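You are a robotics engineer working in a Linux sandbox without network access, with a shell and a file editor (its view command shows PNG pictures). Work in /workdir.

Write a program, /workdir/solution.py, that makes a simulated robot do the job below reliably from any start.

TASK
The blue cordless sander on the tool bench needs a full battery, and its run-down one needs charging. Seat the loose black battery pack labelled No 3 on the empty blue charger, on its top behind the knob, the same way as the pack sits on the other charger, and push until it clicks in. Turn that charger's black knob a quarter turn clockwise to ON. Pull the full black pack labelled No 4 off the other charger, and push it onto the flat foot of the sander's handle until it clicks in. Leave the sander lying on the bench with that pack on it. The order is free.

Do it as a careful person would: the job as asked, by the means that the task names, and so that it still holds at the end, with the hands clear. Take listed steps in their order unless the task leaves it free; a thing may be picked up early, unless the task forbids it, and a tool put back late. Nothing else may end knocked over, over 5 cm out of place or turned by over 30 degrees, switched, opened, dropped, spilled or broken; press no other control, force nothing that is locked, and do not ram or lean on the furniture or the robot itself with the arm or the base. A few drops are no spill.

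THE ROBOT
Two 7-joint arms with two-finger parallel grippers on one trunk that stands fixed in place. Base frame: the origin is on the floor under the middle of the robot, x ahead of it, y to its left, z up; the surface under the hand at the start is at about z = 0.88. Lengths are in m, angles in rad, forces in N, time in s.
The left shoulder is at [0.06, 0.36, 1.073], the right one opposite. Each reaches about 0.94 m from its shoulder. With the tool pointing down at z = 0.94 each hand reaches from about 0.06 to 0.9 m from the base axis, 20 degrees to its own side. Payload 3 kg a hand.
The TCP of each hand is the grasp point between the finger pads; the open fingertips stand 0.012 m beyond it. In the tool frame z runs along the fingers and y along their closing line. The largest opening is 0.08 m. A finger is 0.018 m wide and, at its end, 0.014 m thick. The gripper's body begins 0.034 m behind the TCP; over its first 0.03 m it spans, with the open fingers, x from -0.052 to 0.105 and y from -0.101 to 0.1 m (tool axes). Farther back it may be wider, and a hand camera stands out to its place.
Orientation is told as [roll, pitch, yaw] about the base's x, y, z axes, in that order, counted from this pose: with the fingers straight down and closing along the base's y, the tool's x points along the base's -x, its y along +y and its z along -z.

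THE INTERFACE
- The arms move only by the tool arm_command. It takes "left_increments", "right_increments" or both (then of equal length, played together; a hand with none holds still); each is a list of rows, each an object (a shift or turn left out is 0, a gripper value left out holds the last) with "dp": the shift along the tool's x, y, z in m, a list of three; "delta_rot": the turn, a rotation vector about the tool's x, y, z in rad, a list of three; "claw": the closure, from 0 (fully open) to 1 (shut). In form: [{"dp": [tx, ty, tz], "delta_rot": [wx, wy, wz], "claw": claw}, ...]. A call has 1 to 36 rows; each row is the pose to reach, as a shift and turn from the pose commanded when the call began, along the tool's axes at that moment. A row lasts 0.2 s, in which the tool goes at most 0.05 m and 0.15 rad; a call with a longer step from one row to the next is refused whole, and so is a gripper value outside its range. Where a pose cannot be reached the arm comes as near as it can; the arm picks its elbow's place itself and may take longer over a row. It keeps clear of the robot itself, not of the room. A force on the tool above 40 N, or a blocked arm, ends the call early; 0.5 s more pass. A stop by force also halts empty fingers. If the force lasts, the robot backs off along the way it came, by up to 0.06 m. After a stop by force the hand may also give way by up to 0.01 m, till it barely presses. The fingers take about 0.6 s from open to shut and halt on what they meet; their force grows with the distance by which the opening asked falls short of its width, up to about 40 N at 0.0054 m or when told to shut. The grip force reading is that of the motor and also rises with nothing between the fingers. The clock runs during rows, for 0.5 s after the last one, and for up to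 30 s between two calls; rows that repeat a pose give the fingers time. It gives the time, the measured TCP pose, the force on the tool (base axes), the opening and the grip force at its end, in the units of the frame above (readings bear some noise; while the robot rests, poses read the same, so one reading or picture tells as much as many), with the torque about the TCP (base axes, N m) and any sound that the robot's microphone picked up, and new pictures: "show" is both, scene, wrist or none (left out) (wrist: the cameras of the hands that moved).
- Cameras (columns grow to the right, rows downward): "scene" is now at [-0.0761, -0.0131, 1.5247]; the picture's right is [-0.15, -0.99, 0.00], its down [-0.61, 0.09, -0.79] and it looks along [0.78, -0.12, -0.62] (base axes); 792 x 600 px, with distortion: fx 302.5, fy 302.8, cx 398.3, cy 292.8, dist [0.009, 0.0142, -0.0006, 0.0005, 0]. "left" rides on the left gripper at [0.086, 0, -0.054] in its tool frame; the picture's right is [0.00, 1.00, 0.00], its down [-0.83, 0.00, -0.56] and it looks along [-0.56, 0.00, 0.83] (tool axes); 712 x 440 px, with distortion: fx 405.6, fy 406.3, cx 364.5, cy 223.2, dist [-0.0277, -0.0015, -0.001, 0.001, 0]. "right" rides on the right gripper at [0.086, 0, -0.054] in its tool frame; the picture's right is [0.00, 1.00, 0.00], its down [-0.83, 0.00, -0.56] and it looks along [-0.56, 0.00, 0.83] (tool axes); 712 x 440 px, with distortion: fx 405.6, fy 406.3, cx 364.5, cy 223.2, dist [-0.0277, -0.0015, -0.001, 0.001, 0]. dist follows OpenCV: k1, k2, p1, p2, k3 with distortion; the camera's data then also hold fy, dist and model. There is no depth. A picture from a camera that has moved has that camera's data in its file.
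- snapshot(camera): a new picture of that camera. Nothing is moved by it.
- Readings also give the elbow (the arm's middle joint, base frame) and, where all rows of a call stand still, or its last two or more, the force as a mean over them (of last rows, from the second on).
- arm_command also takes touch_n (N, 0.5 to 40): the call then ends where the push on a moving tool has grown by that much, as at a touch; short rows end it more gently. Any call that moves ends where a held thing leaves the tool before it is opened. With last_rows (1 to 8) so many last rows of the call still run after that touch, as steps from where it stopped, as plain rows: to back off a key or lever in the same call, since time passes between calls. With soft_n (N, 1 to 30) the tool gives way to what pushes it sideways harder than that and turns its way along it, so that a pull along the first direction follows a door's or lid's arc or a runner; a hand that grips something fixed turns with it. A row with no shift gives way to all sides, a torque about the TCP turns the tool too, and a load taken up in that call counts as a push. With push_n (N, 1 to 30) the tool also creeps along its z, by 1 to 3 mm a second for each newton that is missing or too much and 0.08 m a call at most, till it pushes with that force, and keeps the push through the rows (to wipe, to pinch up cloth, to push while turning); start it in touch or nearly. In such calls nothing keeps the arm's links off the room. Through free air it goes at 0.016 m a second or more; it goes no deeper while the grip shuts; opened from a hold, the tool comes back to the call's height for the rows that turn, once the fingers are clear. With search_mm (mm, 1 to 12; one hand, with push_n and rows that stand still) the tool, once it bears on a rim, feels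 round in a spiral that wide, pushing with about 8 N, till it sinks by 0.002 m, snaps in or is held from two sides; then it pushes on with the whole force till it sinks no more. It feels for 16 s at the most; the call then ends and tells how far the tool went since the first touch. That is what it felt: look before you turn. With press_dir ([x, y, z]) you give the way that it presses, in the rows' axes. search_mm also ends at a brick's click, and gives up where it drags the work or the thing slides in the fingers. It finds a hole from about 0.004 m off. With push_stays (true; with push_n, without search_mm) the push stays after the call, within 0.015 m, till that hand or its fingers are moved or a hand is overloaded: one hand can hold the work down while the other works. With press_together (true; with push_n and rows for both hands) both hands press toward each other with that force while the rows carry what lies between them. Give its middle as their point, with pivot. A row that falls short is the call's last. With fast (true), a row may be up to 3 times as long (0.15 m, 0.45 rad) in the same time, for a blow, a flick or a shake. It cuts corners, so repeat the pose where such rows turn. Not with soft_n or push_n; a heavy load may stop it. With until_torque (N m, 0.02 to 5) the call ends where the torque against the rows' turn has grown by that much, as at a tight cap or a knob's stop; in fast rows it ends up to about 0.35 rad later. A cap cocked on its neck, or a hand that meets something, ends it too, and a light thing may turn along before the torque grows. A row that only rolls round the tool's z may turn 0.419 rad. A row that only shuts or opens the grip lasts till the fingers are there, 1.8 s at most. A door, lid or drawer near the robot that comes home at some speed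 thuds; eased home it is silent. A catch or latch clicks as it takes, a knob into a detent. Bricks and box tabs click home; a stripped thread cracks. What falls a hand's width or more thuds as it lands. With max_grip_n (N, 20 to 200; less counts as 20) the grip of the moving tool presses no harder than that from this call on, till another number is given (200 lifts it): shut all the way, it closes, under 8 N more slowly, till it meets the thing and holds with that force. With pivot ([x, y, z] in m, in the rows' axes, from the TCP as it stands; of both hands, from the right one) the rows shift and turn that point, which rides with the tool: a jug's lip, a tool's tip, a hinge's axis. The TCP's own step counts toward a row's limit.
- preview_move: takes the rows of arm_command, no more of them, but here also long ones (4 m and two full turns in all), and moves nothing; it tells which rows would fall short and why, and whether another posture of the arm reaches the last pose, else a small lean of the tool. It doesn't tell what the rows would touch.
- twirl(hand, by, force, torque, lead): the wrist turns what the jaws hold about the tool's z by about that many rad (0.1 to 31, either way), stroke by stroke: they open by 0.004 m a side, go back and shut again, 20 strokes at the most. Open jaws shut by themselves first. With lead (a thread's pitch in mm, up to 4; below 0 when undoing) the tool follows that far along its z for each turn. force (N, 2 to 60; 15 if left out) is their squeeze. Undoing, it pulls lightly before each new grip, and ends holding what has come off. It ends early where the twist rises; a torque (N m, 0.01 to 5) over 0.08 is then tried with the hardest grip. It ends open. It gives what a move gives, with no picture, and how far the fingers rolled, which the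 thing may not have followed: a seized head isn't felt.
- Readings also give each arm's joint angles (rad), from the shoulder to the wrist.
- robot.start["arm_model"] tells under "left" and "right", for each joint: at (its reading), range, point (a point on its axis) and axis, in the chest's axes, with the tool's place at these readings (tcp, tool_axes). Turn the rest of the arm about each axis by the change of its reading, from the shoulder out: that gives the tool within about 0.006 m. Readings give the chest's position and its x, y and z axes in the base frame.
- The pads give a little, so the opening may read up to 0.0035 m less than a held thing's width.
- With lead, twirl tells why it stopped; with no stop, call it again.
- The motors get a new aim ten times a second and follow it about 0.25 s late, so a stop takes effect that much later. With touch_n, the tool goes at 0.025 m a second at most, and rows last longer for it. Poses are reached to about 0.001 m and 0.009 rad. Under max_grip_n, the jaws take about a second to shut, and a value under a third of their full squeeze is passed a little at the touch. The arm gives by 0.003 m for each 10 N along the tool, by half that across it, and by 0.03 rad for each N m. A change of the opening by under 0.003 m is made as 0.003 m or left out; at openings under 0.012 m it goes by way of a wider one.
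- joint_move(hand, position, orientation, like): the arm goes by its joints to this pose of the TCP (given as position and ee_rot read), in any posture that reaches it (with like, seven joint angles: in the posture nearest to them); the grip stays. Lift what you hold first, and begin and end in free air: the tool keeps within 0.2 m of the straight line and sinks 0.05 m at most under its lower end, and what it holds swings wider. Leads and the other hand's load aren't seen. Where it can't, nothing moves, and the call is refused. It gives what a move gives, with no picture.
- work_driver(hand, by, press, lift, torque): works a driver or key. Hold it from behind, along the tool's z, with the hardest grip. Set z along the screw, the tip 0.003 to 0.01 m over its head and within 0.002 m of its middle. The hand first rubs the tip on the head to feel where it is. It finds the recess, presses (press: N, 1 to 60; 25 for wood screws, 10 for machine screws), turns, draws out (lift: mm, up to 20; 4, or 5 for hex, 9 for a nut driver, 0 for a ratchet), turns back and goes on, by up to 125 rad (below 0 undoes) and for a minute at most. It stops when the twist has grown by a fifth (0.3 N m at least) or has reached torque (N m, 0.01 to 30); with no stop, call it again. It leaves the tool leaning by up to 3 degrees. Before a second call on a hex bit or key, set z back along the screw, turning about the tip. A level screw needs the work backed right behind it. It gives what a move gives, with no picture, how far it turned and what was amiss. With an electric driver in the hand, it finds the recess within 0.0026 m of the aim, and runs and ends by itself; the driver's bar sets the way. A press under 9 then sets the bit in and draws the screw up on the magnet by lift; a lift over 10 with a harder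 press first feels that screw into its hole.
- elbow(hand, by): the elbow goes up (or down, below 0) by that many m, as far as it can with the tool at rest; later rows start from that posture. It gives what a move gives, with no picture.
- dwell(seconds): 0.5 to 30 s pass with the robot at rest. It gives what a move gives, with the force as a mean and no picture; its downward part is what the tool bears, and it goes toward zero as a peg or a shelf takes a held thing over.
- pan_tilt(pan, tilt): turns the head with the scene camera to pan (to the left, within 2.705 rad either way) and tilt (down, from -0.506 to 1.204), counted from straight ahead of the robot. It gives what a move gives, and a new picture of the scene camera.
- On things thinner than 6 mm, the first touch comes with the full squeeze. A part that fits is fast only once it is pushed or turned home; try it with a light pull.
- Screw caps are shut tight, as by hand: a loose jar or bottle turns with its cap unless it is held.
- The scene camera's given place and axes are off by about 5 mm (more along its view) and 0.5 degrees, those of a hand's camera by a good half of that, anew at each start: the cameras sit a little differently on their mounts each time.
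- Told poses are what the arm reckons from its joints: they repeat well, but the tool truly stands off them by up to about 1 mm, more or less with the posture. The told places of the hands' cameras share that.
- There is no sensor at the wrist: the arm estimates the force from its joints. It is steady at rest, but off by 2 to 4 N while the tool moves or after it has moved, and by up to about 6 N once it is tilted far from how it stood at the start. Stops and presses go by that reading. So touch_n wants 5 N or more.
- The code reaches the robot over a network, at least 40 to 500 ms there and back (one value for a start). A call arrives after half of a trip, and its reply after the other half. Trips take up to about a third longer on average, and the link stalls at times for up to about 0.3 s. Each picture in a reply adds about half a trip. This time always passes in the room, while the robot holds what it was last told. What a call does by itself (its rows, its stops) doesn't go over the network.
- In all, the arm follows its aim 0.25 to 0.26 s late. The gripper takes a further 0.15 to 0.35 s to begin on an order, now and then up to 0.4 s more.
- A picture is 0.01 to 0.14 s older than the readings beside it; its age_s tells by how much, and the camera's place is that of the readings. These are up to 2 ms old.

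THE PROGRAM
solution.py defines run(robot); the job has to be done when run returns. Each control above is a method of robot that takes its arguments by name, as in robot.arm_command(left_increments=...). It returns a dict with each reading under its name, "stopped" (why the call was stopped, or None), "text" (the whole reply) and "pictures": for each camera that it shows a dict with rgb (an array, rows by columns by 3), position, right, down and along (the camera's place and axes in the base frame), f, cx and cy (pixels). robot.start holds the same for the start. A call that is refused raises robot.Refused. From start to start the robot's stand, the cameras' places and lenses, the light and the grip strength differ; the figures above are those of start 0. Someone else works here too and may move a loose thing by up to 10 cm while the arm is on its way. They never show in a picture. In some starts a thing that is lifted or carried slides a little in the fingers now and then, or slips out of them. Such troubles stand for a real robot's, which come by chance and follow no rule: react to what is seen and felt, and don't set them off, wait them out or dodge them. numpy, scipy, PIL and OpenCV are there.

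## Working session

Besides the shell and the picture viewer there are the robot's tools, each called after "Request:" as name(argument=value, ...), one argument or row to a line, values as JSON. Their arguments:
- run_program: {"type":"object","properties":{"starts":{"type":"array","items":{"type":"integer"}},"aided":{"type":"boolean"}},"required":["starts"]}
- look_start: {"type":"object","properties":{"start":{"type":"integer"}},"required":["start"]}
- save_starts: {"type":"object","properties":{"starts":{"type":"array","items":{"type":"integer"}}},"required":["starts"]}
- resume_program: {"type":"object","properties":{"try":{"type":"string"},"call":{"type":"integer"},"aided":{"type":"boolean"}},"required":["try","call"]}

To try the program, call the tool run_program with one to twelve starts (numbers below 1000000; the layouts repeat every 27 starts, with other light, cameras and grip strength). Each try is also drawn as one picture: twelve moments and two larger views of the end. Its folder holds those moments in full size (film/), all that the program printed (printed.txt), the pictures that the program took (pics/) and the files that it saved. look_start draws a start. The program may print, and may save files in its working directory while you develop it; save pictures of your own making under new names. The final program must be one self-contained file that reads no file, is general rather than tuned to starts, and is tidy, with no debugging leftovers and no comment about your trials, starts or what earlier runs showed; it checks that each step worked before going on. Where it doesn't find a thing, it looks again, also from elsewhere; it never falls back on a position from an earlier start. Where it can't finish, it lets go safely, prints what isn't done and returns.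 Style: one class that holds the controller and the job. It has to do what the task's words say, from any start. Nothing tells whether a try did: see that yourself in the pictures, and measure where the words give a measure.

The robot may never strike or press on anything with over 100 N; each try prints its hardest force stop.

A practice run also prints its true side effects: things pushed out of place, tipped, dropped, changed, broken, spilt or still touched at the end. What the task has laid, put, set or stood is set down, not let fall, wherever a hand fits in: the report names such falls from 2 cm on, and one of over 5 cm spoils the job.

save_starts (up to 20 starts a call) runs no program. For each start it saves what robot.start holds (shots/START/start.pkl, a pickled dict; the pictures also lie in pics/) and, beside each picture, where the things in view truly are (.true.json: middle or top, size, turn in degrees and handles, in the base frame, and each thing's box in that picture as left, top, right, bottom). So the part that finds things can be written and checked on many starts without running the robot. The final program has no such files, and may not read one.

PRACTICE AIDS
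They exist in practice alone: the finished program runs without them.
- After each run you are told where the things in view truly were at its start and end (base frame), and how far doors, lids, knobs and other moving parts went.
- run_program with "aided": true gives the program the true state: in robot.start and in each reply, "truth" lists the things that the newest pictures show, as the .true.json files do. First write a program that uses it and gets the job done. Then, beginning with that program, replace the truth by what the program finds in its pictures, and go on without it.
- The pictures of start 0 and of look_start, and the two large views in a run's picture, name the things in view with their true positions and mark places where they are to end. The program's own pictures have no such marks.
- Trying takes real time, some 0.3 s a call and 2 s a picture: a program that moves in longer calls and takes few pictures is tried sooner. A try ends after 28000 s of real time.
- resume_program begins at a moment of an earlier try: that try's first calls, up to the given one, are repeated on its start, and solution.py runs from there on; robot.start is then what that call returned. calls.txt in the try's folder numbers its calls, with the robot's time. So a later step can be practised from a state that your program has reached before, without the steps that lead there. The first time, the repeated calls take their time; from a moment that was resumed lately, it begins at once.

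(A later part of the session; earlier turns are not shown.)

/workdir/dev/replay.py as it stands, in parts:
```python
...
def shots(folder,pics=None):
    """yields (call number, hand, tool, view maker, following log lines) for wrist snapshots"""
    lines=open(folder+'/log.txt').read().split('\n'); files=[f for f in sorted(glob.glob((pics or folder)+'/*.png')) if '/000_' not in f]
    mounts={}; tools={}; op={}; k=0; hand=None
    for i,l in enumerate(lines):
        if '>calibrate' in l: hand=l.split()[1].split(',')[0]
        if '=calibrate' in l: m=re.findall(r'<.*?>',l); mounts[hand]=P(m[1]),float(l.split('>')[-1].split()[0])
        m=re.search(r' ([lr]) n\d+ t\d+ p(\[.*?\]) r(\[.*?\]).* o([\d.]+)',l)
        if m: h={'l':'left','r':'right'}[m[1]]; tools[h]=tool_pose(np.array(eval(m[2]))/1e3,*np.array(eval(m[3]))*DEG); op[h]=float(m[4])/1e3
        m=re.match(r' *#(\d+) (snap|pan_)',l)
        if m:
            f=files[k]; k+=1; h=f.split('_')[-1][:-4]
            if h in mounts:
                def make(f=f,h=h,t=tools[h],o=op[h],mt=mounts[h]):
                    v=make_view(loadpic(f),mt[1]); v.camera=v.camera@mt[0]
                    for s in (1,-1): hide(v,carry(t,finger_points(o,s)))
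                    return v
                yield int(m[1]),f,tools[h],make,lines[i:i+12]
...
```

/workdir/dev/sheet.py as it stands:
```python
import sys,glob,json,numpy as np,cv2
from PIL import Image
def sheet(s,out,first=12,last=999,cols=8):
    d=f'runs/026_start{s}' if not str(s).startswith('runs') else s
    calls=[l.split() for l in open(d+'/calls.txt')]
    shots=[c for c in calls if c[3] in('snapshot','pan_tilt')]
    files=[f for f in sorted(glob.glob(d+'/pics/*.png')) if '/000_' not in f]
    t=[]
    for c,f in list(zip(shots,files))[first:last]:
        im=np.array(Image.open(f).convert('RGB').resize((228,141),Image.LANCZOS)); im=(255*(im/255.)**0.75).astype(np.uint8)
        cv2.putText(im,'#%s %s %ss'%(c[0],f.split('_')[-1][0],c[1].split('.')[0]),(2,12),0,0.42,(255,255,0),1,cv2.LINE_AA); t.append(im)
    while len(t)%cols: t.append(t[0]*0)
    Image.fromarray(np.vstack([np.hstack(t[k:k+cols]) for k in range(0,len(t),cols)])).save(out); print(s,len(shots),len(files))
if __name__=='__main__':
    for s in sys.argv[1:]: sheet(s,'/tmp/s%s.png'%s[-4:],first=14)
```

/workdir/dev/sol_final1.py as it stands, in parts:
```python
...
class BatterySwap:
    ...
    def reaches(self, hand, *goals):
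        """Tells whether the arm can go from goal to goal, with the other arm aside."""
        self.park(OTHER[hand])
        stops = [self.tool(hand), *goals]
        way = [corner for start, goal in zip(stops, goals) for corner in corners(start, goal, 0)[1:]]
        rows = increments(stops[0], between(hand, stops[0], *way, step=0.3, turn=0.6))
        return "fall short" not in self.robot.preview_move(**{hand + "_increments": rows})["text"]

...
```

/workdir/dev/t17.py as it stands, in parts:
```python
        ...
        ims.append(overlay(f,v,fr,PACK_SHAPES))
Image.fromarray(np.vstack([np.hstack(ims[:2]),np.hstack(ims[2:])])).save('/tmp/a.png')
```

Request:
resume_program(
  try="026_start1012",
  call=150,
  aided=true,
)

```text
start 1012: the program ran to its end; ended at 280 s after 2 calls; force stops 1, the hardest at 40 N; side effects: none; picture: runs/027_start1012/film.png
truly, at the start (base frame, m): right battery charger middle [0.75, 0.07, 1.055], turned -90.0 degrees; right battery charger switch middle [0.54, 0.035, 0.945], turned to 0.0 degrees (shut 0.0, open 90.0); left battery charger middle [0.75, 0.33, 1.055], turned -90.0 degrees; cordless sander middle [0.528, -0.29, 0.916], turned -90.0 degrees
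truly, at the end (base frame, m): right battery charger middle [0.75, 0.07, 1.055], turned -90.0 degrees; right battery charger switch middle [0.54, 0.035, 0.945], turned to 90.0 degrees (shut 0.0, open 90.0); left battery charger middle [0.75, 0.33, 1.055], turned -90.0 degrees; cordless sander middle [0.528, -0.29, 0.916], turned -90.0 degrees; battery pack middle [0.411, -0.091, 0.916], turned -156.0 degrees; cordless sander trigger middle [0.522, -0.311, 0.916], slid to -0.0 (shut 0.0, open 0.006); battery pack middle [0.63, 0.07, 0.96], turned -90.0 degrees; drivers drawer middle [0.524, 0.1, 0.751], slid to 0.0 (shut 0.0, open 0.337); left battery charger switch middle [0.54, 0.295, 0.945], turned to 90.0 degrees (shut 0.0, open 90.0); spanners drawer middle [0.524, -0.4, 0.751], slid to 0.0 (shut 0.0, open 0.337); reveal board middle [0.46, -0.73, 0.891], turned -88.0 degrees
truly, parts that move: right battery charger switch turns from 0 (shut) to 90 (open) degrees: 0 at the start, 0 to 90 on the way, 90 at the end; left battery charger switch turns from 0 (shut) to 90 (open) degrees: 90 at the start, 90 to 90 on the way, 90 at the end; cordless sander trigger slides from 0 (shut) to 6 (open) mm: -0 at the start, -0 to -0 on the way, -0 at the end; drivers drawer slides from 0 (shut) to 337 (open) mm: 0 at the start, 0 to 0 on the way, 0 at the end; spanners drawer slides from 0 (shut) to 337 (open) mm: 0 at the start, 0 to 0 on the way, 0 at the end
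time_s: 280.1
left_position: [0.4098, -0.0897, 1.0081]
left_ee_rot: [0.002, 0.503, 0.259]
left_force: [-0.6, -1.0, 1.3]
left_ft_torque: [0.06, -0.16, 0.0]
left_opening: 0.0
left_gripper_force: 36.5
left_joint angles: [0.614, 0.278, 0.176, 1.868, 0.398, 1.288, 0.881]
left_elbow: [0.1861, 0.253, 1.3549]
left joints allow a turn about the tool's z of: [5.411, -1.222]
stops so far: 1, the hardest at 40 N
stopped in row 13 (left hand): the held thing left the tool; the commanded pose is now the measured one
```

Request:
resume_program(
  try="026_start1009",
  call=164,
  aided=true,
)

```text
start 1009: the program ran to its end; ended at 297 s after 2 calls; force stops 1, the hardest at 40 N; side effects: none; picture: runs/028_start1009/film.png
truly, at the start (base frame, m): right battery charger middle [0.75, 0.07, 1.055], turned -90.0 degrees; right battery charger switch middle [0.54, 0.035, 0.945], turned to 0.0 degrees (shut 0.0, open 90.0); left battery charger middle [0.75, 0.33, 1.055], turned -90.0 degrees; cordless sander middle [0.528, -0.29, 0.916], turned -90.0 degrees; left battery charger switch middle [0.54, 0.295, 0.945], turned to 90.0 degrees (shut 0.0, open 90.0)
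truly, at the end (base frame, m): right battery charger middle [0.75, 0.07, 1.055], turned -90.0 degrees; right battery charger switch middle [0.54, 0.035, 0.945], turned to 90.0 degrees (shut 0.0, open 90.0); left battery charger middle [0.75, 0.33, 1.055], turned -90.0 degrees; cordless sander middle [0.528, -0.29, 0.916], turned -90.0 degrees; battery pack middle [0.426, -0.089, 0.916], turned 144.0 degrees; battery pack middle [0.63, 0.07, 0.96], turned -90.0 degrees; cordless sander trigger middle [0.522, -0.311, 0.916], slid to -0.0 (shut 0.0, open 0.006); drivers drawer middle [0.524, 0.1, 0.751], slid to 0.0 (shut 0.0, open 0.337); left battery charger switch middle [0.54, 0.295, 0.945], turned to 90.0 degrees (shut 0.0, open 90.0); spanners drawer middle [0.524, -0.4, 0.751], slid to 0.0 (shut 0.0, open 0.337); reveal board middle [0.46, -0.73, 0.891], turned -88.0 degrees
truly, parts that move: right battery charger switch turns from 0 (shut) to 90 (open) degrees: 0 at the start, 0 to 90 on the way, 90 at the end; left battery charger switch turns from 0 (shut) to 90 (open) degrees: 90 at the start, 90 to 90 on the way, 90 at the end; cordless sander trigger slides from 0 (shut) to 6 (open) mm: -0 at the start, -0 to -0 on the way, -0 at the end; drivers drawer slides from 0 (shut) to 337 (open) mm: 0 at the start, 0 to 0 on the way, 0 at the end; spanners drawer slides from 0 (shut) to 337 (open) mm: 0 at the start, 0 to 0 on the way, 0 at the end
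time_s: 296.4
left_position: [0.4062, -0.0787, 1.007]
left_ee_rot: [-0.002, 0.002, -0.321]
left_force: [0.3, 0.1, 0.1]
left_ft_torque: [0.1, 0.04, 0.14]
left_opening: 0.0
left_gripper_force: 0.0
left_joint angles: [0.656, 0.105, 0.251, 2.114, -0.03, 0.927, 0.602]
left_elbow: [0.1369, 0.2748, 1.379]
left joints allow a turn about the tool's z of: [4.189, -1.396]
stops so far: 1, the hardest at 40 N
stopped in row 4 (left hand): the held thing left the tool; the commanded pose is now the measured one
```

```bash
cd /workdir; cp dev/sol_final1.py solution.py; ls runs | tail -3
```

```text
026_start1012
027_start1012
028_start1009
```

```bash
cd /workdir; cmp solution.py dev/sol_final1.py && echo same; grep -h -B2 -A2 "passed its limit" data/r18/s*/log.txt data/r16/s*/log.txt runs/025*/log.txt | cut -c1-330; echo; grep -h "left the tool" data/r18/s*/log.txt data/r16/s*/log.txt runs/025*/log.txt runs/024*/log.txt | cut -c1-200
```

```text
same
   #43 arm_  r n1 t93 p[419.8,-168.9,910.7] r[0.2,0.2,-179.6] F[0.3,-1.0,0.2] o72.0 q[44,-7,-17,155,-5,32,-149]
   #44 arm_  r n1 t94 p[419.7,-169.0,910.6] r[0.2,0.3,-179.6] F[-1.2,-1.2,0.1] o72.0 q[44,-7,-17,155,-5,32,-149]
   #45 arm_  r n9 t96 p[420.4,-168.5,932.4] r[0.2,0.4,-179.7] F[-0.6,-0.3,-0.5] o73.6 q[44,-11,-16,154,-6,36,-148] STOP row 8 (right hand): the force on the tool passed its limit at 40 N (the readings are from 
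   >recover right
    >put_down 
--
   >set_down <374.2 -149.5 915.7|-90.0 0.0 30.0>
    >hover <374.2 -149.5 915.7|-90.0 0.0 30.0>
     #125 arm_  l n20 t278 p[388.8,-104.9,1010.4] r[0.2,-0.3,-88.4] F[-1.0,0.6,-0.1] o60.9 q[49,7,6,119,-1,54,-33] STOP row 15 (left hand): the force on the tool passed its limit at 40 N (the readings are from 
     #126 snap {'camera': 'left'} Tb(392 -133 916 y86 t90)
     =fit_held_pack (0.121,<1.8 -4.9 24.3|89.0 60.4 179.1>)  

     #89 arm_  l n20 t185 p[417.6,-43.2,1047.1] r[0.1,0.9,-64.8] F[1.5,1.3,-0.2] o0.0 q[26,0,23,122,-1,59,-16] STOP row 20 (left hand): the held thing left the tool; the commanded pose is now the meas
     #127 arm_  l n20 t276 p[401.0,-134.6,1008.0] r[0.1,34.8,30.1] F[2.9,1.8,-0.4] o0.0 q[43,18,3,106,35,69,60] STOP row 16 (left hand): the held thing left the tool; the commanded pose is now the mea
     #108 arm_  r n20 t206 p[387.2,-110.0,1001.5] r[0.2,-10.0,149.8] F[-0.2,0.6,0.9] o8.6 q[94,-30,-59,146,-19,56,-99] STOP row 17 (right hand): the held thing left the tool; the commanded pose is now
    #47 arm_  r n20 t99 p[421.0,-119.8,1025.6] r[0.1,0.0,-179.7] F[0.9,-0.2,-1.6] o30.1 q[39,-16,-5,144,-2,53,-145] STOP row 5 (right hand): the held thing left the tool; the commanded pose is now the
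    #64 arm_  r n20 t132 p[461.3,-93.9,1026.8] r[0.0,-0.3,162.0] F[0.7,-0.6,0.4] o21.8 q[35,-8,-2,135,0,54,-128] STOP row 8 (right hand): the held thing left the tool; the commanded pose is now the me
    #79 arm_  r n20 t161 p[426.0,-116.6,1026.6] r[0.1,-0.1,176.9] F[1.8,-0.6,0.3] o60.7 q[37,-15,-3,142,-1,53,-142] STOP row 5 (right hand): the held thing left the tool; the commanded pose is now the
    #94 arm_  r n20 t192 p[425.1,-121.6,1025.4] r[0.1,0.0,178.2] F[0.7,0.3,-1.5] o47.3 q[35,-16,-2,143,-1,53,-144] STOP row 5 (right hand): the held thing left the tool; the commanded pose is now the 
     #194 arm_  l n20 t401 p[402.5,-132.2,1010.1] r[0.1,37.8,29.9] F[0.4,0.6,-0.6] o0.0 q[63,19,-20,105,44,76,54] STOP row 16 (left hand): the held thing left the tool; the commanded pose is now the m
     #128 arm_  l n20 t306 p[392.2,-162.6,1009.5] r[-0.2,-0.2,-53.2] F[-0.4,0.2,-0.3] o7.7 q[56,15,1,107,0,57,5] STOP row 19 (left hand): the held thing left the tool; the commanded pose is now the me
     #107 arm_  r n20 t220 p[363.2,-80.4,1001.1] r[0.1,25.2,120.0] F[1.9,0.0,0.2] o22.1 q[60,-12,-8,143,-28,63,-52] STOP row 8 (right hand): the held thing left the tool; the commanded pose is now the
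     #145 arm_  r n20 t308 p[398.8,-126.0,1008.9] r[-0.2,0.0,72.8] F[0.6,0.1,-1.0] o3.4 q[48,-19,-13,149,-6,50,-34] STOP row 4 (right hand): the held thing left the tool; the commanded pose is now the
     #126 arm_  r n20 t295 p[382.7,-124.1,1000.3] r[0.0,39.5,89.8] F[0.8,2.0,3.3] o22.1 q[62,-3,-14,133,-26,83,-30] STOP row 5 (right hand): the held thing left the tool; the commanded pose is now the
     #179 arm_  r n20 t422 p[392.9,-154.9,1005.7] r[0.4,-31.5,180.0] F[0.7,-0.2,2.8] o0.0 q[97,-14,-69,133,2,80,-149] STOP row 5 (right hand): the held thing left the tool; the commanded pose is now t
    #65 arm_  r n20 t141 p[449.1,-48.9,1024.6] r[0.1,-0.1,167.0] F[0.2,-0.1,0.3] o19.9 q[35,-5,4,132,0,54,-129] STOP row 7 (right hand): the held thing left the tool; the commanded pose is now the mea
     #142 arm_  r n20 t303 p[364.6,-27.3,1000.1] r[0.4,41.3,121.0] F[3.7,0.5,-0.3] o26.5 q[65,1,-4,130,-36,76,-43] STOP row 5 (right hand): the held thing left the tool; the commanded pose is now the 
    #47 arm_  r n20 t102 p[434.1,-162.2,1025.8] r[0.1,-0.1,174.2] F[-2.7,-1.5,-0.3] o32.1 q[40,-19,-12,145,-5,53,-143] STOP row 6 (right hand): the held thing left the tool; the commanded pose is now 
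     #147 arm_  l n20 t305 p[387.0,-145.5,1008.6] r[-0.1,-21.9,-119.7] F[3.0,-0.1,0.1] o0.0 q[40,10,13,119,25,45,-83] STOP row 6 (left hand): the held thing left the tool; the commanded pose is now th
     #131 arm_  l n20 t268 p[398.8,-126.5,1006.8] r[0.1,0.1,0.5] F[-0.9,0.0,-0.8] o7.3 q[58,11,-3,114,1,55,55] STOP row 6 (left hand): the held thing left the tool; the commanded pose is now the measu
    #47 arm_  r n20 t105 p[436.8,-108.3,1024.9] r[0.2,-0.3,172.2] F[-1.2,0.6,-0.2] o22.1 q[62,-14,-28,140,-8,54,-132] STOP row 7 (right hand): the held thing left the tool; the commanded pose is now t
     #103 arm_  l n20 t218 p[622.0,269.2,1049.4] r[-0.4,0.1,-88.8] F[-0.7,0.3,0.5] o0.0 q[2,5,8,115,-1,60,-79] STOP row 5 (left hand): the held thing left the tool; the commanded pose is now the measu
    #47 arm_  r n20 t94 p[419.6,-71.4,1021.5] r[0.0,0.0,179.8] F[-0.1,-0.1,0.1] o47.6 q[42,-11,-3,139,-1,52,-140] STOP row 4 (right hand): the held thing left the tool; the commanded pose is now the m
```

```bash
cd /workdir; cmp solution.py dev/sol_final1.py && echo "final in place"
```

```text
final in place
```

Request:
run_program(
  starts=[2001,2002,2003,2004,2005,2006,2007,2008,2009,2010,2011,2012],
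)

```text
start 2001: the program ran to its end; ended at 370 s after 189 calls; force stops 0; side effects: none; picture: runs/029_start2001/film.png
truly, at the start (base frame, m): right battery charger middle [0.75, -0.03, 1.055], turned -90.0 degrees; right battery charger switch middle [0.54, -0.065, 0.945], turned to 0.0 degrees (shut 0.0, open 90.0); left battery charger middle [0.75, 0.23, 1.055], turned -90.0 degrees; cordless sander middle [0.528, -0.39, 0.916], turned -90.0 degrees
truly, at the end (base frame, m): right battery charger middle [0.75, -0.03, 1.055], turned -90.0 degrees; right battery charger switch middle [0.54, -0.065, 0.945], turned to 90.0 degrees (shut 0.0, open 90.0); left battery charger middle [0.75, 0.23, 1.055], turned -90.0 degrees; cordless sander middle [0.527, -0.39, 0.916], turned -91.0 degrees; battery pack middle [0.383, -0.438, 0.916], turned -91.0 degrees; cordless sander trigger middle [0.52, -0.411, 0.916], slid to -0.0 (shut 0.0, open 0.006)
truly, parts that move: right battery charger switch turns from 0 (shut) to 90 (open) degrees: 0 at the start, 0 to 90 on the way, 90 at the end; cordless sander trigger slides from 0 (shut) to 6 (open) mm: -0 at the start, -0 to -0 on the way, -0 at the end; left battery charger switch turns from 0 (shut) to 90 (open) degrees: 90 at the start, 90 to 90 on the way, 90 at the end; drivers drawer slides from 0 (shut) to 337 (open) mm: 0 at the start, 0 to 0 on the way, 0 at the end; spanners drawer slides from 0 (shut) to 337 (open) mm: 0 at the start, 0 to 0 on the way, 0 at the end; first screw cabinet drawer slides from 0 (shut) to 120 (open) mm: -0 at the start, -0 to -0 on the way, -0 at the end
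The job is done.

start 2002: the program ran to its end; ended at 441 s after 191 calls; force stops 0; side effects: none; picture: runs/029_start2002/film.png
truly, at the start (base frame, m): right battery charger middle [0.75, 0.07, 1.055], turned -90.0 degrees; right battery charger switch middle [0.54, 0.035, 0.945], turned to 0.0 degrees (shut 0.0, open 90.0); left battery charger middle [0.75, 0.33, 1.055], turned -90.0 degrees; cordless sander middle [0.528, -0.29, 0.916], turned -90.0 degrees
truly, at the end (base frame, m): right battery charger middle [0.75, 0.07, 1.055], turned -90.0 degrees; right battery charger switch middle [0.54, 0.035, 0.945], turned to 90.0 degrees (shut 0.0, open 90.0); left battery charger middle [0.75, 0.33, 1.055], turned -90.0 degrees; cordless sander middle [0.532, -0.293, 0.916], turned -92.0 degrees; battery pack middle [0.388, -0.339, 0.916], turned -92.0 degrees; left battery charger switch middle [0.54, 0.295, 0.945], turned to 90.0 degrees (shut 0.0, open 90.0); cordless sander trigger middle [0.525, -0.314, 0.916], slid to -0.0 (shut 0.0, open 0.006); reveal board middle [0.46, -0.73, 0.891], turned -88.0 degrees
truly, parts that move: right battery charger switch turns from 0 (shut) to 90 (open) degrees: 0 at the start, 0 to 90 on the way, 90 at the end; left battery charger switch turns from 0 (shut) to 90 (open) degrees: 90 at the start, 90 to 90 on the way, 90 at the end; cordless sander trigger slides from 0 (shut) to 6 (open) mm: -0 at the start, -0 to -0 on the way, -0 at the end; drivers drawer slides from 0 (shut) to 337 (open) mm: 0 at the start, 0 to 0 on the way, 0 at the end; spanners drawer slides from 0 (shut) to 337 (open) mm: 0 at the start, 0 to 0 on the way, 0 at the end
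The job is done.

start 2003: the program ran to its end; ended at 410 s after 211 calls; force stops 0; side effects: none; picture: runs/029_start2003/film.png
truly, at the start (base frame, m): right battery charger middle [0.75, 0.02, 1.055], turned -90.0 degrees; right battery charger switch middle [0.54, -0.015, 0.945], turned to 0.0 degrees (shut 0.0, open 90.0); left battery charger middle [0.75, 0.28, 1.055], turned -90.0 degrees; cordless sander middle [0.528, -0.34, 0.916], turned -90.0 degrees
truly, at the end (base frame, m): right battery charger middle [0.75, 0.02, 1.055], turned -90.0 degrees; right battery charger switch middle [0.54, -0.015, 0.945], turned to 90.0 degrees (shut 0.0, open 90.0); left battery charger middle [0.75, 0.28, 1.055], turned -90.0 degrees; cordless sander middle [0.529, -0.342, 0.916], turned -90.0 degrees; battery pack middle [0.385, -0.391, 0.916], turned -90.0 degrees; cordless sander trigger middle [0.522, -0.363, 0.916], slid to -0.0 (shut 0.0, open 0.006)
truly, parts that move: right battery charger switch turns from 0 (shut) to 90 (open) degrees: 0 at the start, 0 to 90 on the way, 90 at the end; cordless sander trigger slides from 0 (shut) to 6 (open) mm: -0 at the start, -0 to -0 on the way, -0 at the end; left battery charger switch turns from 0 (shut) to 90 (open) degrees: 90 at the start, 90 to 90 on the way, 90 at the end; drivers drawer slides from 0 (shut) to 337 (open) mm: 0 at the start, 0 to 0 on the way, 0 at the end; spanners drawer slides from 0 (shut) to 337 (open) mm: 0 at the start, 0 to 0 on the way, 0 at the end
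The job is done.

start 2004: the program ran to its end; ended at 419 s after 191 calls; force stops 0; side effects: none; picture: runs/029_start2004/film.png
truly, at the start (base frame, m): right battery charger middle [0.75, -0.03, 1.055], turned -90.0 degrees; right battery charger switch middle [0.54, -0.065, 0.945], turned to 0.0 degrees (shut 0.0, open 90.0); left battery charger middle [0.75, 0.23, 1.055], turned -90.0 degrees; cordless sander middle [0.528, -0.39, 0.916], turned -90.0 degrees
truly, at the end (base frame, m): right battery charger middle [0.75, -0.03, 1.055], turned -90.0 degrees; right battery charger switch middle [0.54, -0.065, 0.945], turned to 90.0 degrees (shut 0.0, open 90.0); left battery charger middle [0.75, 0.23, 1.055], turned -90.0 degrees; cordless sander middle [0.526, -0.388, 0.916], turned -89.0 degrees; battery pack middle [0.385, -0.441, 0.916], turned -89.0 degrees; cordless sander trigger middle [0.521, -0.409, 0.916], slid to -0.0 (shut 0.0, open 0.006)
truly, parts that move: right battery charger switch turns from 0 (shut) to 90 (open) degrees: 0 at the start, 0 to 90 on the way, 90 at the end; cordless sander trigger slides from 0 (shut) to 6 (open) mm: -0 at the start, -0 to -0 on the way, -0 at the end; left battery charger switch turns from 0 (shut) to 90 (open) degrees: 90 at the start, 90 to 90 on the way, 90 at the end; drivers drawer slides from 0 (shut) to 337 (open) mm: 0 at the start, 0 to 0 on the way, 0 at the end; spanners drawer slides from 0 (shut) to 337 (open) mm: 0 at the start, 0 to 0 on the way, 0 at the end
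The job is done.

start 2005: the program ran to its end; ended at 354 s after 191 calls; force stops 0; side effects: none; picture: runs/029_start2005/film.png
truly, at the start (base frame, m): right battery charger middle [0.75, 0.07, 1.055], turned -90.0 degrees; right battery charger switch middle [0.54, 0.035, 0.945], turned to 0.0 degrees (shut 0.0, open 90.0); left battery charger middle [0.75, 0.33, 1.055], turned -90.0 degrees; cordless sander middle [0.528, -0.29, 0.916], turned -90.0 degrees
truly, at the end (base frame, m): right battery charger middle [0.75, 0.07, 1.055], turned -90.0 degrees; right battery charger switch middle [0.54, 0.035, 0.945], turned to 90.0 degrees (shut 0.0, open 90.0); left battery charger middle [0.75, 0.33, 1.055], turned -90.0 degrees; cordless sander middle [0.532, -0.292, 0.916], turned -92.0 degrees; battery pack middle [0.388, -0.338, 0.916], turned -92.0 degrees; left battery charger switch middle [0.54, 0.295, 0.945], turned to 90.0 degrees (shut 0.0, open 90.0); cordless sander trigger middle [0.525, -0.313, 0.916], slid to -0.0 (shut 0.0, open 0.006)
truly, parts that move: right battery charger switch turns from 0 (shut) to 90 (open) degrees: 0 at the start, 0 to 90 on the way, 90 at the end; left battery charger switch turns from 0 (shut) to 90 (open) degrees: 90 at the start, 90 to 90 on the way, 90 at the end; cordless sander trigger slides from 0 (shut) to 6 (open) mm: -0 at the start, -0 to -0 on the way, -0 at the end; drivers drawer slides from 0 (shut) to 337 (open) mm: 0 at the start, 0 to 0 on the way, 0 at the end; spanners drawer slides from 0 (shut) to 337 (open) mm: 0 at the start, 0 to 0 on the way, 0 at the end; first screw cabinet drawer slides from 0 (shut) to 120 (open) mm: -0 at the start, -0 to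 -0 on the way, -0 at the end
The job is done.

start 2006: the program ran to its end; ended at 370 s after 198 calls; force stops 0; side effects: none; picture: runs/029_start2006/film.png
truly, at the start (base frame, m): right battery charger middle [0.75, 0.02, 1.055], turned -90.0 degrees; right battery charger switch middle [0.54, -0.015, 0.945], turned to 0.0 degrees (shut 0.0, open 90.0); left battery charger middle [0.75, 0.28, 1.055], turned -90.0 degrees; cordless sander middle [0.528, -0.34, 0.916], turned -90.0 degrees; left battery charger switch middle [0.54, 0.245, 0.945], turned to 90.0 degrees (shut 0.0, open 90.0)
truly, at the end (base frame, m): right battery charger middle [0.75, 0.02, 1.055], turned -90.0 degrees; right battery charger switch middle [0.54, -0.015, 0.945], turned to 90.0 degrees (shut 0.0, open 90.0); left battery charger middle [0.75, 0.28, 1.055], turned -90.0 degrees; cordless sander middle [0.527, -0.338, 0.916], turned -88.0 degrees; battery pack middle [0.385, -0.392, 0.916], turned -88.0 degrees; cordless sander trigger middle [0.521, -0.359, 0.916], slid to -0.0 (shut 0.0, open 0.006)
truly, parts that move: right battery charger switch turns from 0 (shut) to 90 (open) degrees: 0 at the start, 0 to 90 on the way, 90 at the end; left battery charger switch turns from 0 (shut) to 90 (open) degrees: 90 at the start, 90 to 90 on the way, 90 at the end; cordless sander trigger slides from 0 (shut) to 6 (open) mm: -0 at the start, -0 to -0 on the way, -0 at the end; drivers drawer slides from 0 (shut) to 337 (open) mm: 0 at the start, 0 to 0 on the way, 0 at the end; spanners drawer slides from 0 (shut) to 337 (open) mm: 0 at the start, 0 to 0 on the way, 0 at the end
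The job is done.

start 2007: the program ran to its end; ended at 367 s after 203 calls; force stops 0; side effects: none; picture: runs/029_start2007/film.png
truly, at the start (base frame, m): right battery charger middle [0.75, -0.03, 1.055], turned -90.0 degrees; right battery charger switch middle [0.54, -0.065, 0.945], turned to 0.0 degrees (shut 0.0, open 90.0); left battery charger middle [0.75, 0.23, 1.055], turned -90.0 degrees; cordless sander middle [0.528, -0.39, 0.916], turned -90.0 degrees; left battery charger switch middle [0.54, 0.195, 0.945], turned to 90.0 degrees (shut 0.0, open 90.0)
truly, at the end (base frame, m): right battery charger middle [0.75, -0.03, 1.055], turned -90.0 degrees; right battery charger switch middle [0.54, -0.065, 0.945], turned to 90.0 degrees (shut 0.0, open 90.0); left battery charger middle [0.75, 0.23, 1.055], turned -90.0 degrees; cordless sander middle [0.574, -0.429, 0.916], turned -95.0 degrees; battery pack middle [0.427, -0.465, 0.916], turned -95.0 degrees; cordless sander trigger middle [0.566, -0.449, 0.916], slid to -0.0 (shut 0.0, open 0.006)
truly, parts that move: right battery charger switch turns from 0 (shut) to 90 (open) degrees: 0 at the start, 0 to 90 on the way, 90 at the end; left battery charger switch turns from 0 (shut) to 90 (open) degrees: 90 at the start, 90 to 90 on the way, 90 at the end; cordless sander trigger slides from 0 (shut) to 6 (open) mm: -0 at the start, -0 to -0 on the way, -0 at the end; drivers drawer slides from 0 (shut) to 337 (open) mm: 0 at the start, 0 to 0 on the way, 0 at the end; spanners drawer slides from 0 (shut) to 337 (open) mm: 0 at the start, 0 to 0 on the way, 0 at the end; first screw cabinet drawer slides from 0 (shut) to 120 (open) mm: -0 at the start, -0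 to -0 on the way, -0 at the end; second screw cabinet drawer slides from 0 (shut) to 120 (open) mm: 0 at the start, 0 to 0 on the way, 0 at the end; seventh screw cabinet drawer slides from 0 (shut) to 120 (open) mm: 0 at the start, 0 to 0 on the way, 0 at the end
The job is done.

start 2008: the program ran to its end; ended at 464 s after 219 calls; force stops 0; side effects: none; picture: runs/029_start2008/film.png
truly, at the start (base frame, m): right battery charger middle [0.75, 0.07, 1.055], turned -90.0 degrees; right battery charger switch middle [0.54, 0.035, 0.945], turned to 0.0 degrees (shut 0.0, open 90.0); left battery charger middle [0.75, 0.33, 1.055], turned -90.0 degrees; cordless sander middle [0.528, -0.29, 0.916], turned -90.0 degrees; left battery charger switch middle [0.54, 0.295, 0.945], turned to 90.0 degrees (shut 0.0, open 90.0)
truly, at the end (base frame, m): right battery charger middle [0.75, 0.07, 1.055], turned -90.0 degrees; right battery charger switch middle [0.54, 0.035, 0.945], turned to 90.0 degrees (shut 0.0, open 90.0); left battery charger middle [0.75, 0.33, 1.055], turned -90.0 degrees; cordless sander middle [0.532, -0.213, 0.916], turned -86.0 degrees; left battery charger switch middle [0.54, 0.295, 0.945], turned to 90.0 degrees (shut 0.0, open 90.0); battery pack middle [0.393, -0.274, 0.916], turned -86.0 degrees; reveal board middle [0.46, -0.73, 0.891], turned -88.0 degrees
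truly, parts that move: right battery charger switch turns from 0 (shut) to 90 (open) degrees: 0 at the start, 0 to 90 on the way, 90 at the end; left battery charger switch turns from 0 (shut) to 90 (open) degrees: 90 at the start, 90 to 90 on the way, 90 at the end; cordless sander trigger slides from 0 (shut) to 6 (open) mm: -0 at the start, -0 to -0 on the way, -0 at the end; drivers drawer slides from 0 (shut) to 337 (open) mm: 0 at the start, 0 to 0 on the way, 0 at the end; spanners drawer slides from 0 (shut) to 337 (open) mm: 0 at the start, 0 to 0 on the way, 0 at the end
The job is done.

start 2009: the program ran to its end; ended at 439 s after 219 calls; force stops 0; side effects: none; picture: runs/029_start2009/film.png
truly, at the start (base frame, m): right battery charger middle [0.75, 0.02, 1.055], turned -90.0 degrees; right battery charger switch middle [0.54, -0.015, 0.945], turned to 0.0 degrees (shut 0.0, open 90.0); left battery charger middle [0.75, 0.28, 1.055], turned -90.0 degrees; cordless sander middle [0.528, -0.34, 0.916], turned -90.0 degrees; seventh screw cabinet drawer middle [0.908, -0.398, 1.3], slid to 0.0 (shut 0.0, open 0.12); nineteenth screw cabinet drawer middle [0.908, -0.398, 1.445], slid to 0.0 (shut 0.0, open 0.12); first screw cabinet drawer middle [0.908, -0.398, 1.227], slid to -0.0 (shut 0.0, open 0.12); fourteenth screw cabinet drawer middle [0.908, -0.531, 1.372], slid to 0.0 (shut 0.0, open 0.12); left battery charger switch middle [0.54, 0.245, 0.945], turned to 90.0 degrees (shut 0.0, open 90.0); eighth screw cabinet drawer middle [0.908, -0.531, 1.3], slid to 0.0 (shut 0.0, open 0.12); twentieth screw cabinet drawer middle [0.908, -0.531, 1.445], slid to 0.0 (shut 0.0, open 0.12); battery pack middle [0.63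, 0.28, 0.96], turned -90.0 degrees; second screw cabinet drawer middle [0.908, -0.531, 1.227], slid to 0.0 (shut 0.0, open 0.12)
truly, at the end (base frame, m): right battery charger middle [0.75, 0.02, 1.055], turned -90.0 degrees; right battery charger switch middle [0.54, -0.015, 0.945], turned to 90.0 degrees (shut 0.0, open 90.0); left battery charger middle [0.75, 0.28, 1.055], turned -90.0 degrees; cordless sander middle [0.529, -0.345, 0.916], turned -92.0 degrees; battery pack middle [0.384, -0.391, 0.916], turned -92.0 degrees; cordless sander trigger middle [0.522, -0.366, 0.916], slid to -0.0 (shut 0.0, open 0.006)
truly, parts that move: right battery charger switch turns from 0 (shut) to 90 (open) degrees: 0 at the start, 0 to 90 on the way, 90 at the end; seventh screw cabinet drawer slides from 0 (shut) to 120 (open) mm: 0 at the start, 0 to 0 on the way, 0 at the end; nineteenth screw cabinet drawer slides from 0 (shut) to 120 (open) mm: 0 at the start, 0 to 0 on the way, 0 at the end; first screw cabinet drawer slides from 0 (shut) to 120 (open) mm: -0 at the start, -0 to -0 on the way, -0 at the end; fourteenth screw cabinet drawer slides from 0 (shut) to 120 (open) mm: 0 at the start, 0 to 0 on the way, 0 at the end; left battery charger switch turns from 0 (shut) to 90 (open) degrees: 90 at the start, 90 to 90 on the way, 90 at the end; eighth screw cabinet drawer slides from 0 (shut) to 120 (open) mm: 0 at the start, 0 to 0 on the way, 0 at the end; twentieth screw cabinet drawer slides from 0 (shut) to 120 (open) mm: 0 at the start, 0 to 0 on the way, 0 at the end
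The job is done.

start 2010: the program ran to its end; ended at 362 s after 186 calls; force stops 0; side effects: none; picture: runs/029_start2010/film.png
truly, at the start (base frame, m): right battery charger middle [0.75, -0.03, 1.055], turned -90.0 degrees; right battery charger switch middle [0.54, -0.065, 0.945], turned to 0.0 degrees (shut 0.0, open 90.0); left battery charger middle [0.75, 0.23, 1.055], turned -90.0 degrees; cordless sander middle [0.528, -0.39, 0.916], turned -90.0 degrees
truly, at the end (base frame, m): right battery charger middle [0.75, -0.03, 1.055], turned -90.0 degrees; right battery charger switch middle [0.54, -0.065, 0.945], turned to 90.0 degrees (shut 0.0, open 90.0); left battery charger middle [0.75, 0.23, 1.055], turned -90.0 degrees; cordless sander middle [0.528, -0.393, 0.916], turned -92.0 degrees; battery pack middle [0.384, -0.439, 0.916], turned -92.0 degrees; cordless sander trigger middle [0.521, -0.414, 0.916], slid to -0.0 (shut 0.0, open 0.006)
truly, parts that move: right battery charger switch turns from 0 (shut) to 90 (open) degrees: 0 at the start, 0 to 90 on the way, 90 at the end; cordless sander trigger slides from 0 (shut) to 6 (open) mm: -0 at the start, -0 to -0 on the way, -0 at the end; left battery charger switch turns from 0 (shut) to 90 (open) degrees: 90 at the start, 90 to 90 on the way, 90 at the end; drivers drawer slides from 0 (shut) to 337 (open) mm: 0 at the start, 0 to 0 on the way, 0 at the end; spanners drawer slides from 0 (shut) to 337 (open) mm: 0 at the start, 0 to 0 on the way, 0 at the end
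The job is done.

start 2011: the program ran to its end; ended at 349 s after 182 calls; force stops 0; side effects: none; picture: runs/029_start2011/film.png
truly, at the start (base frame, m): right battery charger middle [0.75, 0.07, 1.055], turned -90.0 degrees; right battery charger switch middle [0.54, 0.035, 0.945], turned to 0.0 degrees (shut 0.0, open 90.0); left battery charger middle [0.75, 0.33, 1.055], turned -90.0 degrees; cordless sander middle [0.528, -0.29, 0.916], turned -90.0 degrees
truly, at the end (base frame, m): right battery charger middle [0.75, 0.07, 1.055], turned -90.0 degrees; right battery charger switch middle [0.54, 0.035, 0.945], turned to 90.0 degrees (shut 0.0, open 90.0); left battery charger middle [0.75, 0.33, 1.055], turned -90.0 degrees; cordless sander middle [0.532, -0.294, 0.916], turned -93.0 degrees; battery pack middle [0.387, -0.337, 0.916], turned -93.0 degrees; left battery charger switch middle [0.54, 0.295, 0.945], turned to 90.0 degrees (shut 0.0, open 90.0); cordless sander trigger middle [0.525, -0.315, 0.916], slid to -0.0 (shut 0.0, open 0.006); reveal board middle [0.46, -0.73, 0.891], turned -88.0 degrees
truly, parts that move: right battery charger switch turns from 0 (shut) to 90 (open) degrees: 0 at the start, 0 to 90 on the way, 90 at the end; left battery charger switch turns from 0 (shut) to 90 (open) degrees: 90 at the start, 90 to 90 on the way, 90 at the end; cordless sander trigger slides from 0 (shut) to 6 (open) mm: -0 at the start, -0 to -0 on the way, -0 at the end; drivers drawer slides from 0 (shut) to 337 (open) mm: 0 at the start, 0 to 0 on the way, 0 at the end; spanners drawer slides from 0 (shut) to 337 (open) mm: 0 at the start, 0 to 0 on the way, 0 at the end
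The job is done.

start 2012: the program ran to its end; ended at 359 s after 198 calls; force stops 0; side effects: none; picture: runs/029_start2012/film.png
truly, at the start (base frame, m): right battery charger middle [0.75, 0.02, 1.055], turned -90.0 degrees; right battery charger switch middle [0.54, -0.015, 0.945], turned to 0.0 degrees (shut 0.0, open 90.0); left battery charger middle [0.75, 0.28, 1.055], turned -90.0 degrees; cordless sander middle [0.528, -0.34, 0.916], turned -90.0 degrees; left battery charger switch middle [0.54, 0.245, 0.945], turned to 90.0 degrees (shut 0.0, open 90.0)
truly, at the end (base frame, m): right battery charger middle [0.75, 0.02, 1.055], turned -90.0 degrees; right battery charger switch middle [0.54, -0.015, 0.945], turned to 90.0 degrees (shut 0.0, open 90.0); left battery charger middle [0.75, 0.28, 1.055], turned -90.0 degrees; cordless sander middle [0.529, -0.338, 0.916], turned -90.0 degrees; battery pack middle [0.386, -0.389, 0.916], turned -90.0 degrees; cordless sander trigger middle [0.523, -0.359, 0.916], slid to -0.0 (shut 0.0, open 0.006)
truly, parts that move: right battery charger switch turns from 0 (shut) to 90 (open) degrees: 0 at the start, 0 to 90 on the way, 90 at the end; left battery charger switch turns from 0 (shut) to 90 (open) degrees: 90 at the start, 90 to 90 on the way, 90 at the end; cordless sander trigger slides from 0 (shut) to 6 (open) mm: -0 at the start, -0 to -0 on the way, -0 at the end; drivers drawer slides from 0 (shut) to 337 (open) mm: 0 at the start, 0 to 0 on the way, 0 at the end; spanners drawer slides from 0 (shut) to 337 (open) mm: 0 at the start, 0 to 0 on the way, 0 at the end
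The job is done.
```

```bash
cd /workdir; python3 - <<'E'
import sys; sys.path.insert(0,'dev')
from PIL import Image
import numpy as np, glob, cv2
t=[]
for s in range(2001,2013):
    f=sorted(glob.glob(f'runs/029_start{s}/film/*.png'))[-1]
    im=Image.open(f).convert('RGB'); w,h=im.size
    a=np.array(im.crop((int(.2*w),int(.38*h),int(.85*w),int(.72*h))).resize((515,204),Image.LANCZOS)); cv2.putText(a,str(s),(3,16),0,.6,(255,255,0),1); t.append(a)
Image.fromarray(np.vstack([np.hstack(t[k:k+3]) for k in range(0,12,3)])).save('/tmp/ends.png')
from sheet import sheet
# a compact account of each try: pictures taken between the steps tell how many grips were needed
for run,starts in (('026',range(1001,1013)),('029',range(2001,2013))):
    for s in starts:
        c=[l.split()[3] for l in open(f'runs/{run}_start{s}/calls.txt')]
        print(s,len(c),'snapshots',c.count('snapshot'),'previews',c.count('preview_move'),end=' | ')
    print()
for s in (2003,2008,2009): sheet(f'runs/029_start{s}',f'/tmp/s{s}.png',first=18,last=46,cols=10)
im=np.vstack([np.array(Image.open(f'/tmp/s{s}.png')) for s in (2003,2008,2009)]); Image.fromarray(im).resize((im.shape[1]*2//3,im.shape[0]*2//3),Image.LANCZOS).save('/tmp/a.png')
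E
```

```text
1001 188 snapshots 41 previews 8 | 1002 190 snapshots 42 previews 8 | 1003 190 snapshots 43 previews 8 | 1004 190 snapshots 41 previews 8 | 1005 191 snapshots 42 previews 8 | 1006 206 snapshots 44 previews 10 | 1007 213 snapshots 46 previews 10 | 1008 188 snapshots 41 previews 8 | 1009 286 snapshots 58 previews 18 | 1010 265 snapshots 55 previews 16 | 1011 187 snapshots 39 previews 8 | 1012 222 snapshots 46 previews 12 | 
2001 189 snapshots 41 previews 8 | 2002 191 snapshots 42 previews 8 | 2003 211 snapshots 45 previews 10 | 2004 191 snapshots 41 previews 8 | 2005 191 snapshots 42 previews 8 | 2006 198 snapshots 44 previews 8 | 2007 203 snapshots 46 previews 8 | 2008 219 snapshots 45 previews 10 | 2009 219 snapshots 46 previews 12 | 2010 186 snapshots 40 previews 8 | 2011 182 snapshots 40 previews 8 | 2012 198 snapshots 43 previews 10 | 
runs/029_start2003 48 48
runs/029_start2008 48 48
runs/029_start2009 49 49
```

View /tmp/ends.png

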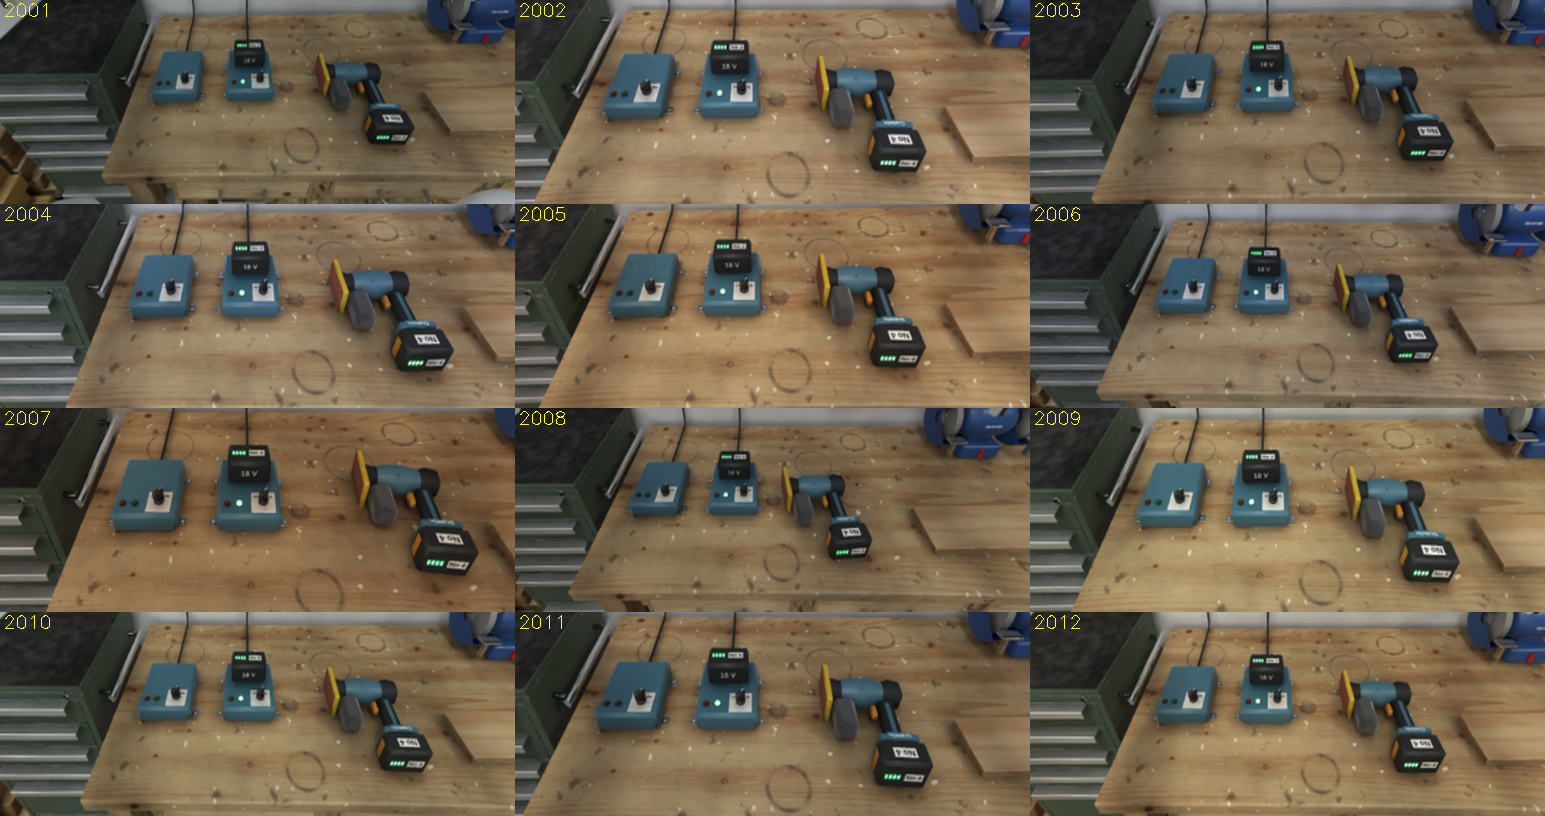

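View /tmp/a.png

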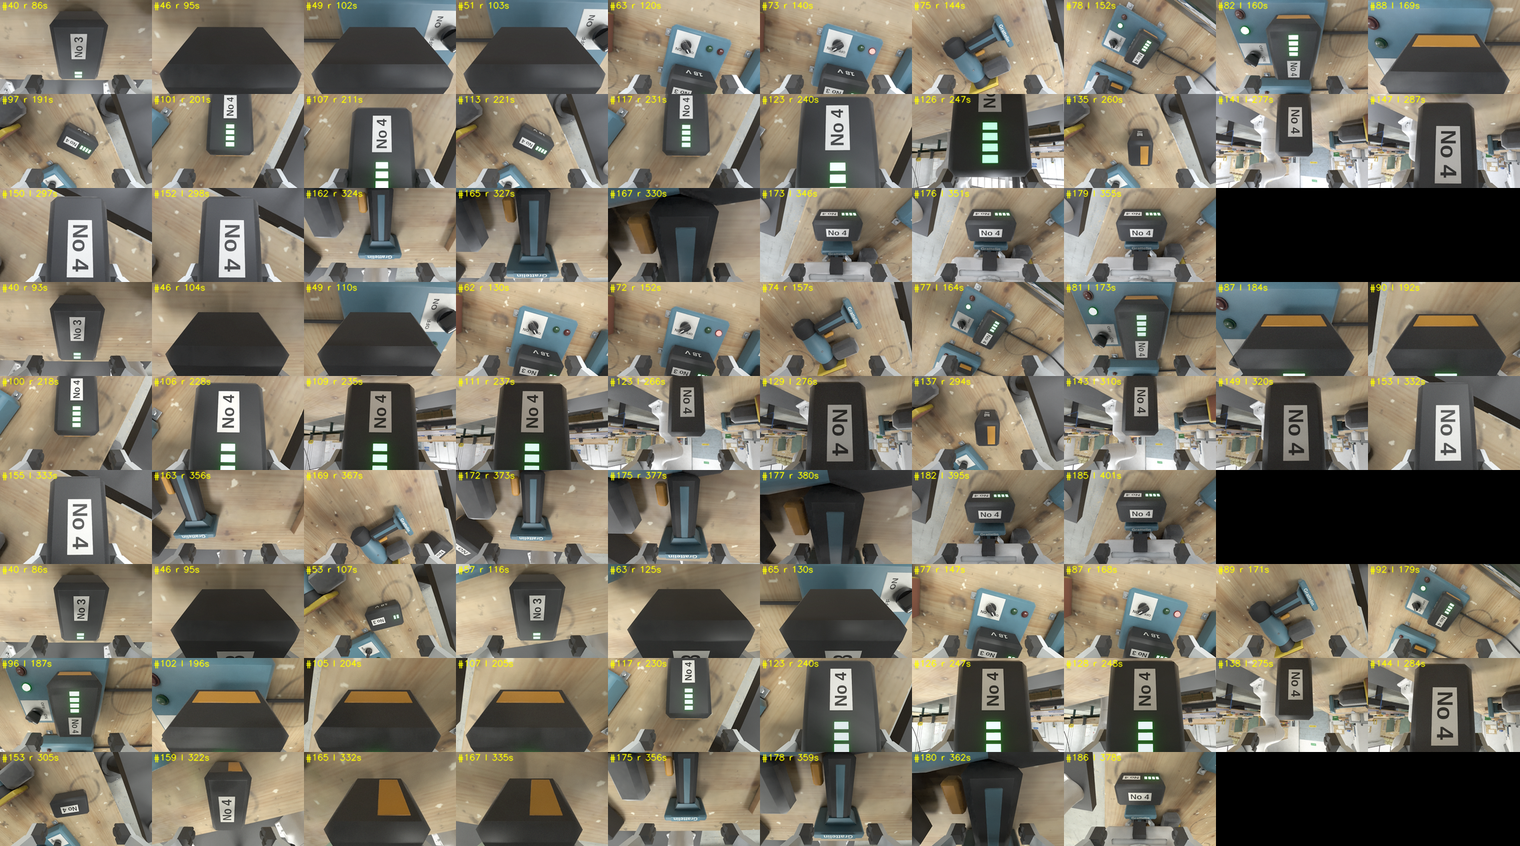

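```bash
cd /workdir; python3 - <<'E'
import sys; sys.path.insert(0,'dev')
from PIL import Image
import numpy as np
from sheet import sheet
S=(2006,2007,2012)
for s in S: sheet(f'runs/029_start{s}',f'/tmp/s{s}.png',first=18,last=46,cols=10)
im=np.vstack([np.array(Image.open(f'/tmp/s{s}.png')) for s in S]); Image.fromarray(im).resize((im.shape[1]*2//3,im.shape[0]*2//3),Image.LANCZOS).save('/tmp/a.png')
E
cmp solution.py runs/029_start2012/solution.py && cmp solution.py runs/026_start1001/solution.py && echo "solution.py is the tested file"; grep -n "#" solution.py | grep -v -- "-----" | cut -c1-130; cat runs/02[69]_start*/printed.txt | sort | uniq -c
```

```text
runs/029_start2006 47 47
runs/029_start2007 49 49
runs/029_start2012 46 46
solution.py is the tested file
110:PACK_PRINTS = [  # middle, half size, normal, the least share of it that is bright, has sharp edges
133:CHARGER_MARKS = [  # points, their paint, weight
467:PLATE_VIEWS = [  # for the right hand: point on the charger, distance, yaw, pitch
565:        self.hand_for = {}  # the hand that measures and serves each charger
566:        self.setbacks = []  # grips that failed or were out of reach: (place, hand, grasp, added cost)
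567:        self.pack = "pack No 3"  # the pack that is being worked on
568:        self.held = None  # its pose in the tool's frame while a hand holds it
569:        self.carrier = self.grasp = self.taken_from = None  # that hand, its grasp, and where it took the pack
570:        self.holder = None  # the hand that holds the sander
571:        self.home = None  # where the sander lay when a hand first touched it, until it is back there
930:            seen = planned  # a level view is only good enough to confirm it
984:        self.set_claw(self.carrier, 1.0)  # a stop may have halted fingers that are empty
     24 The job is done.
```

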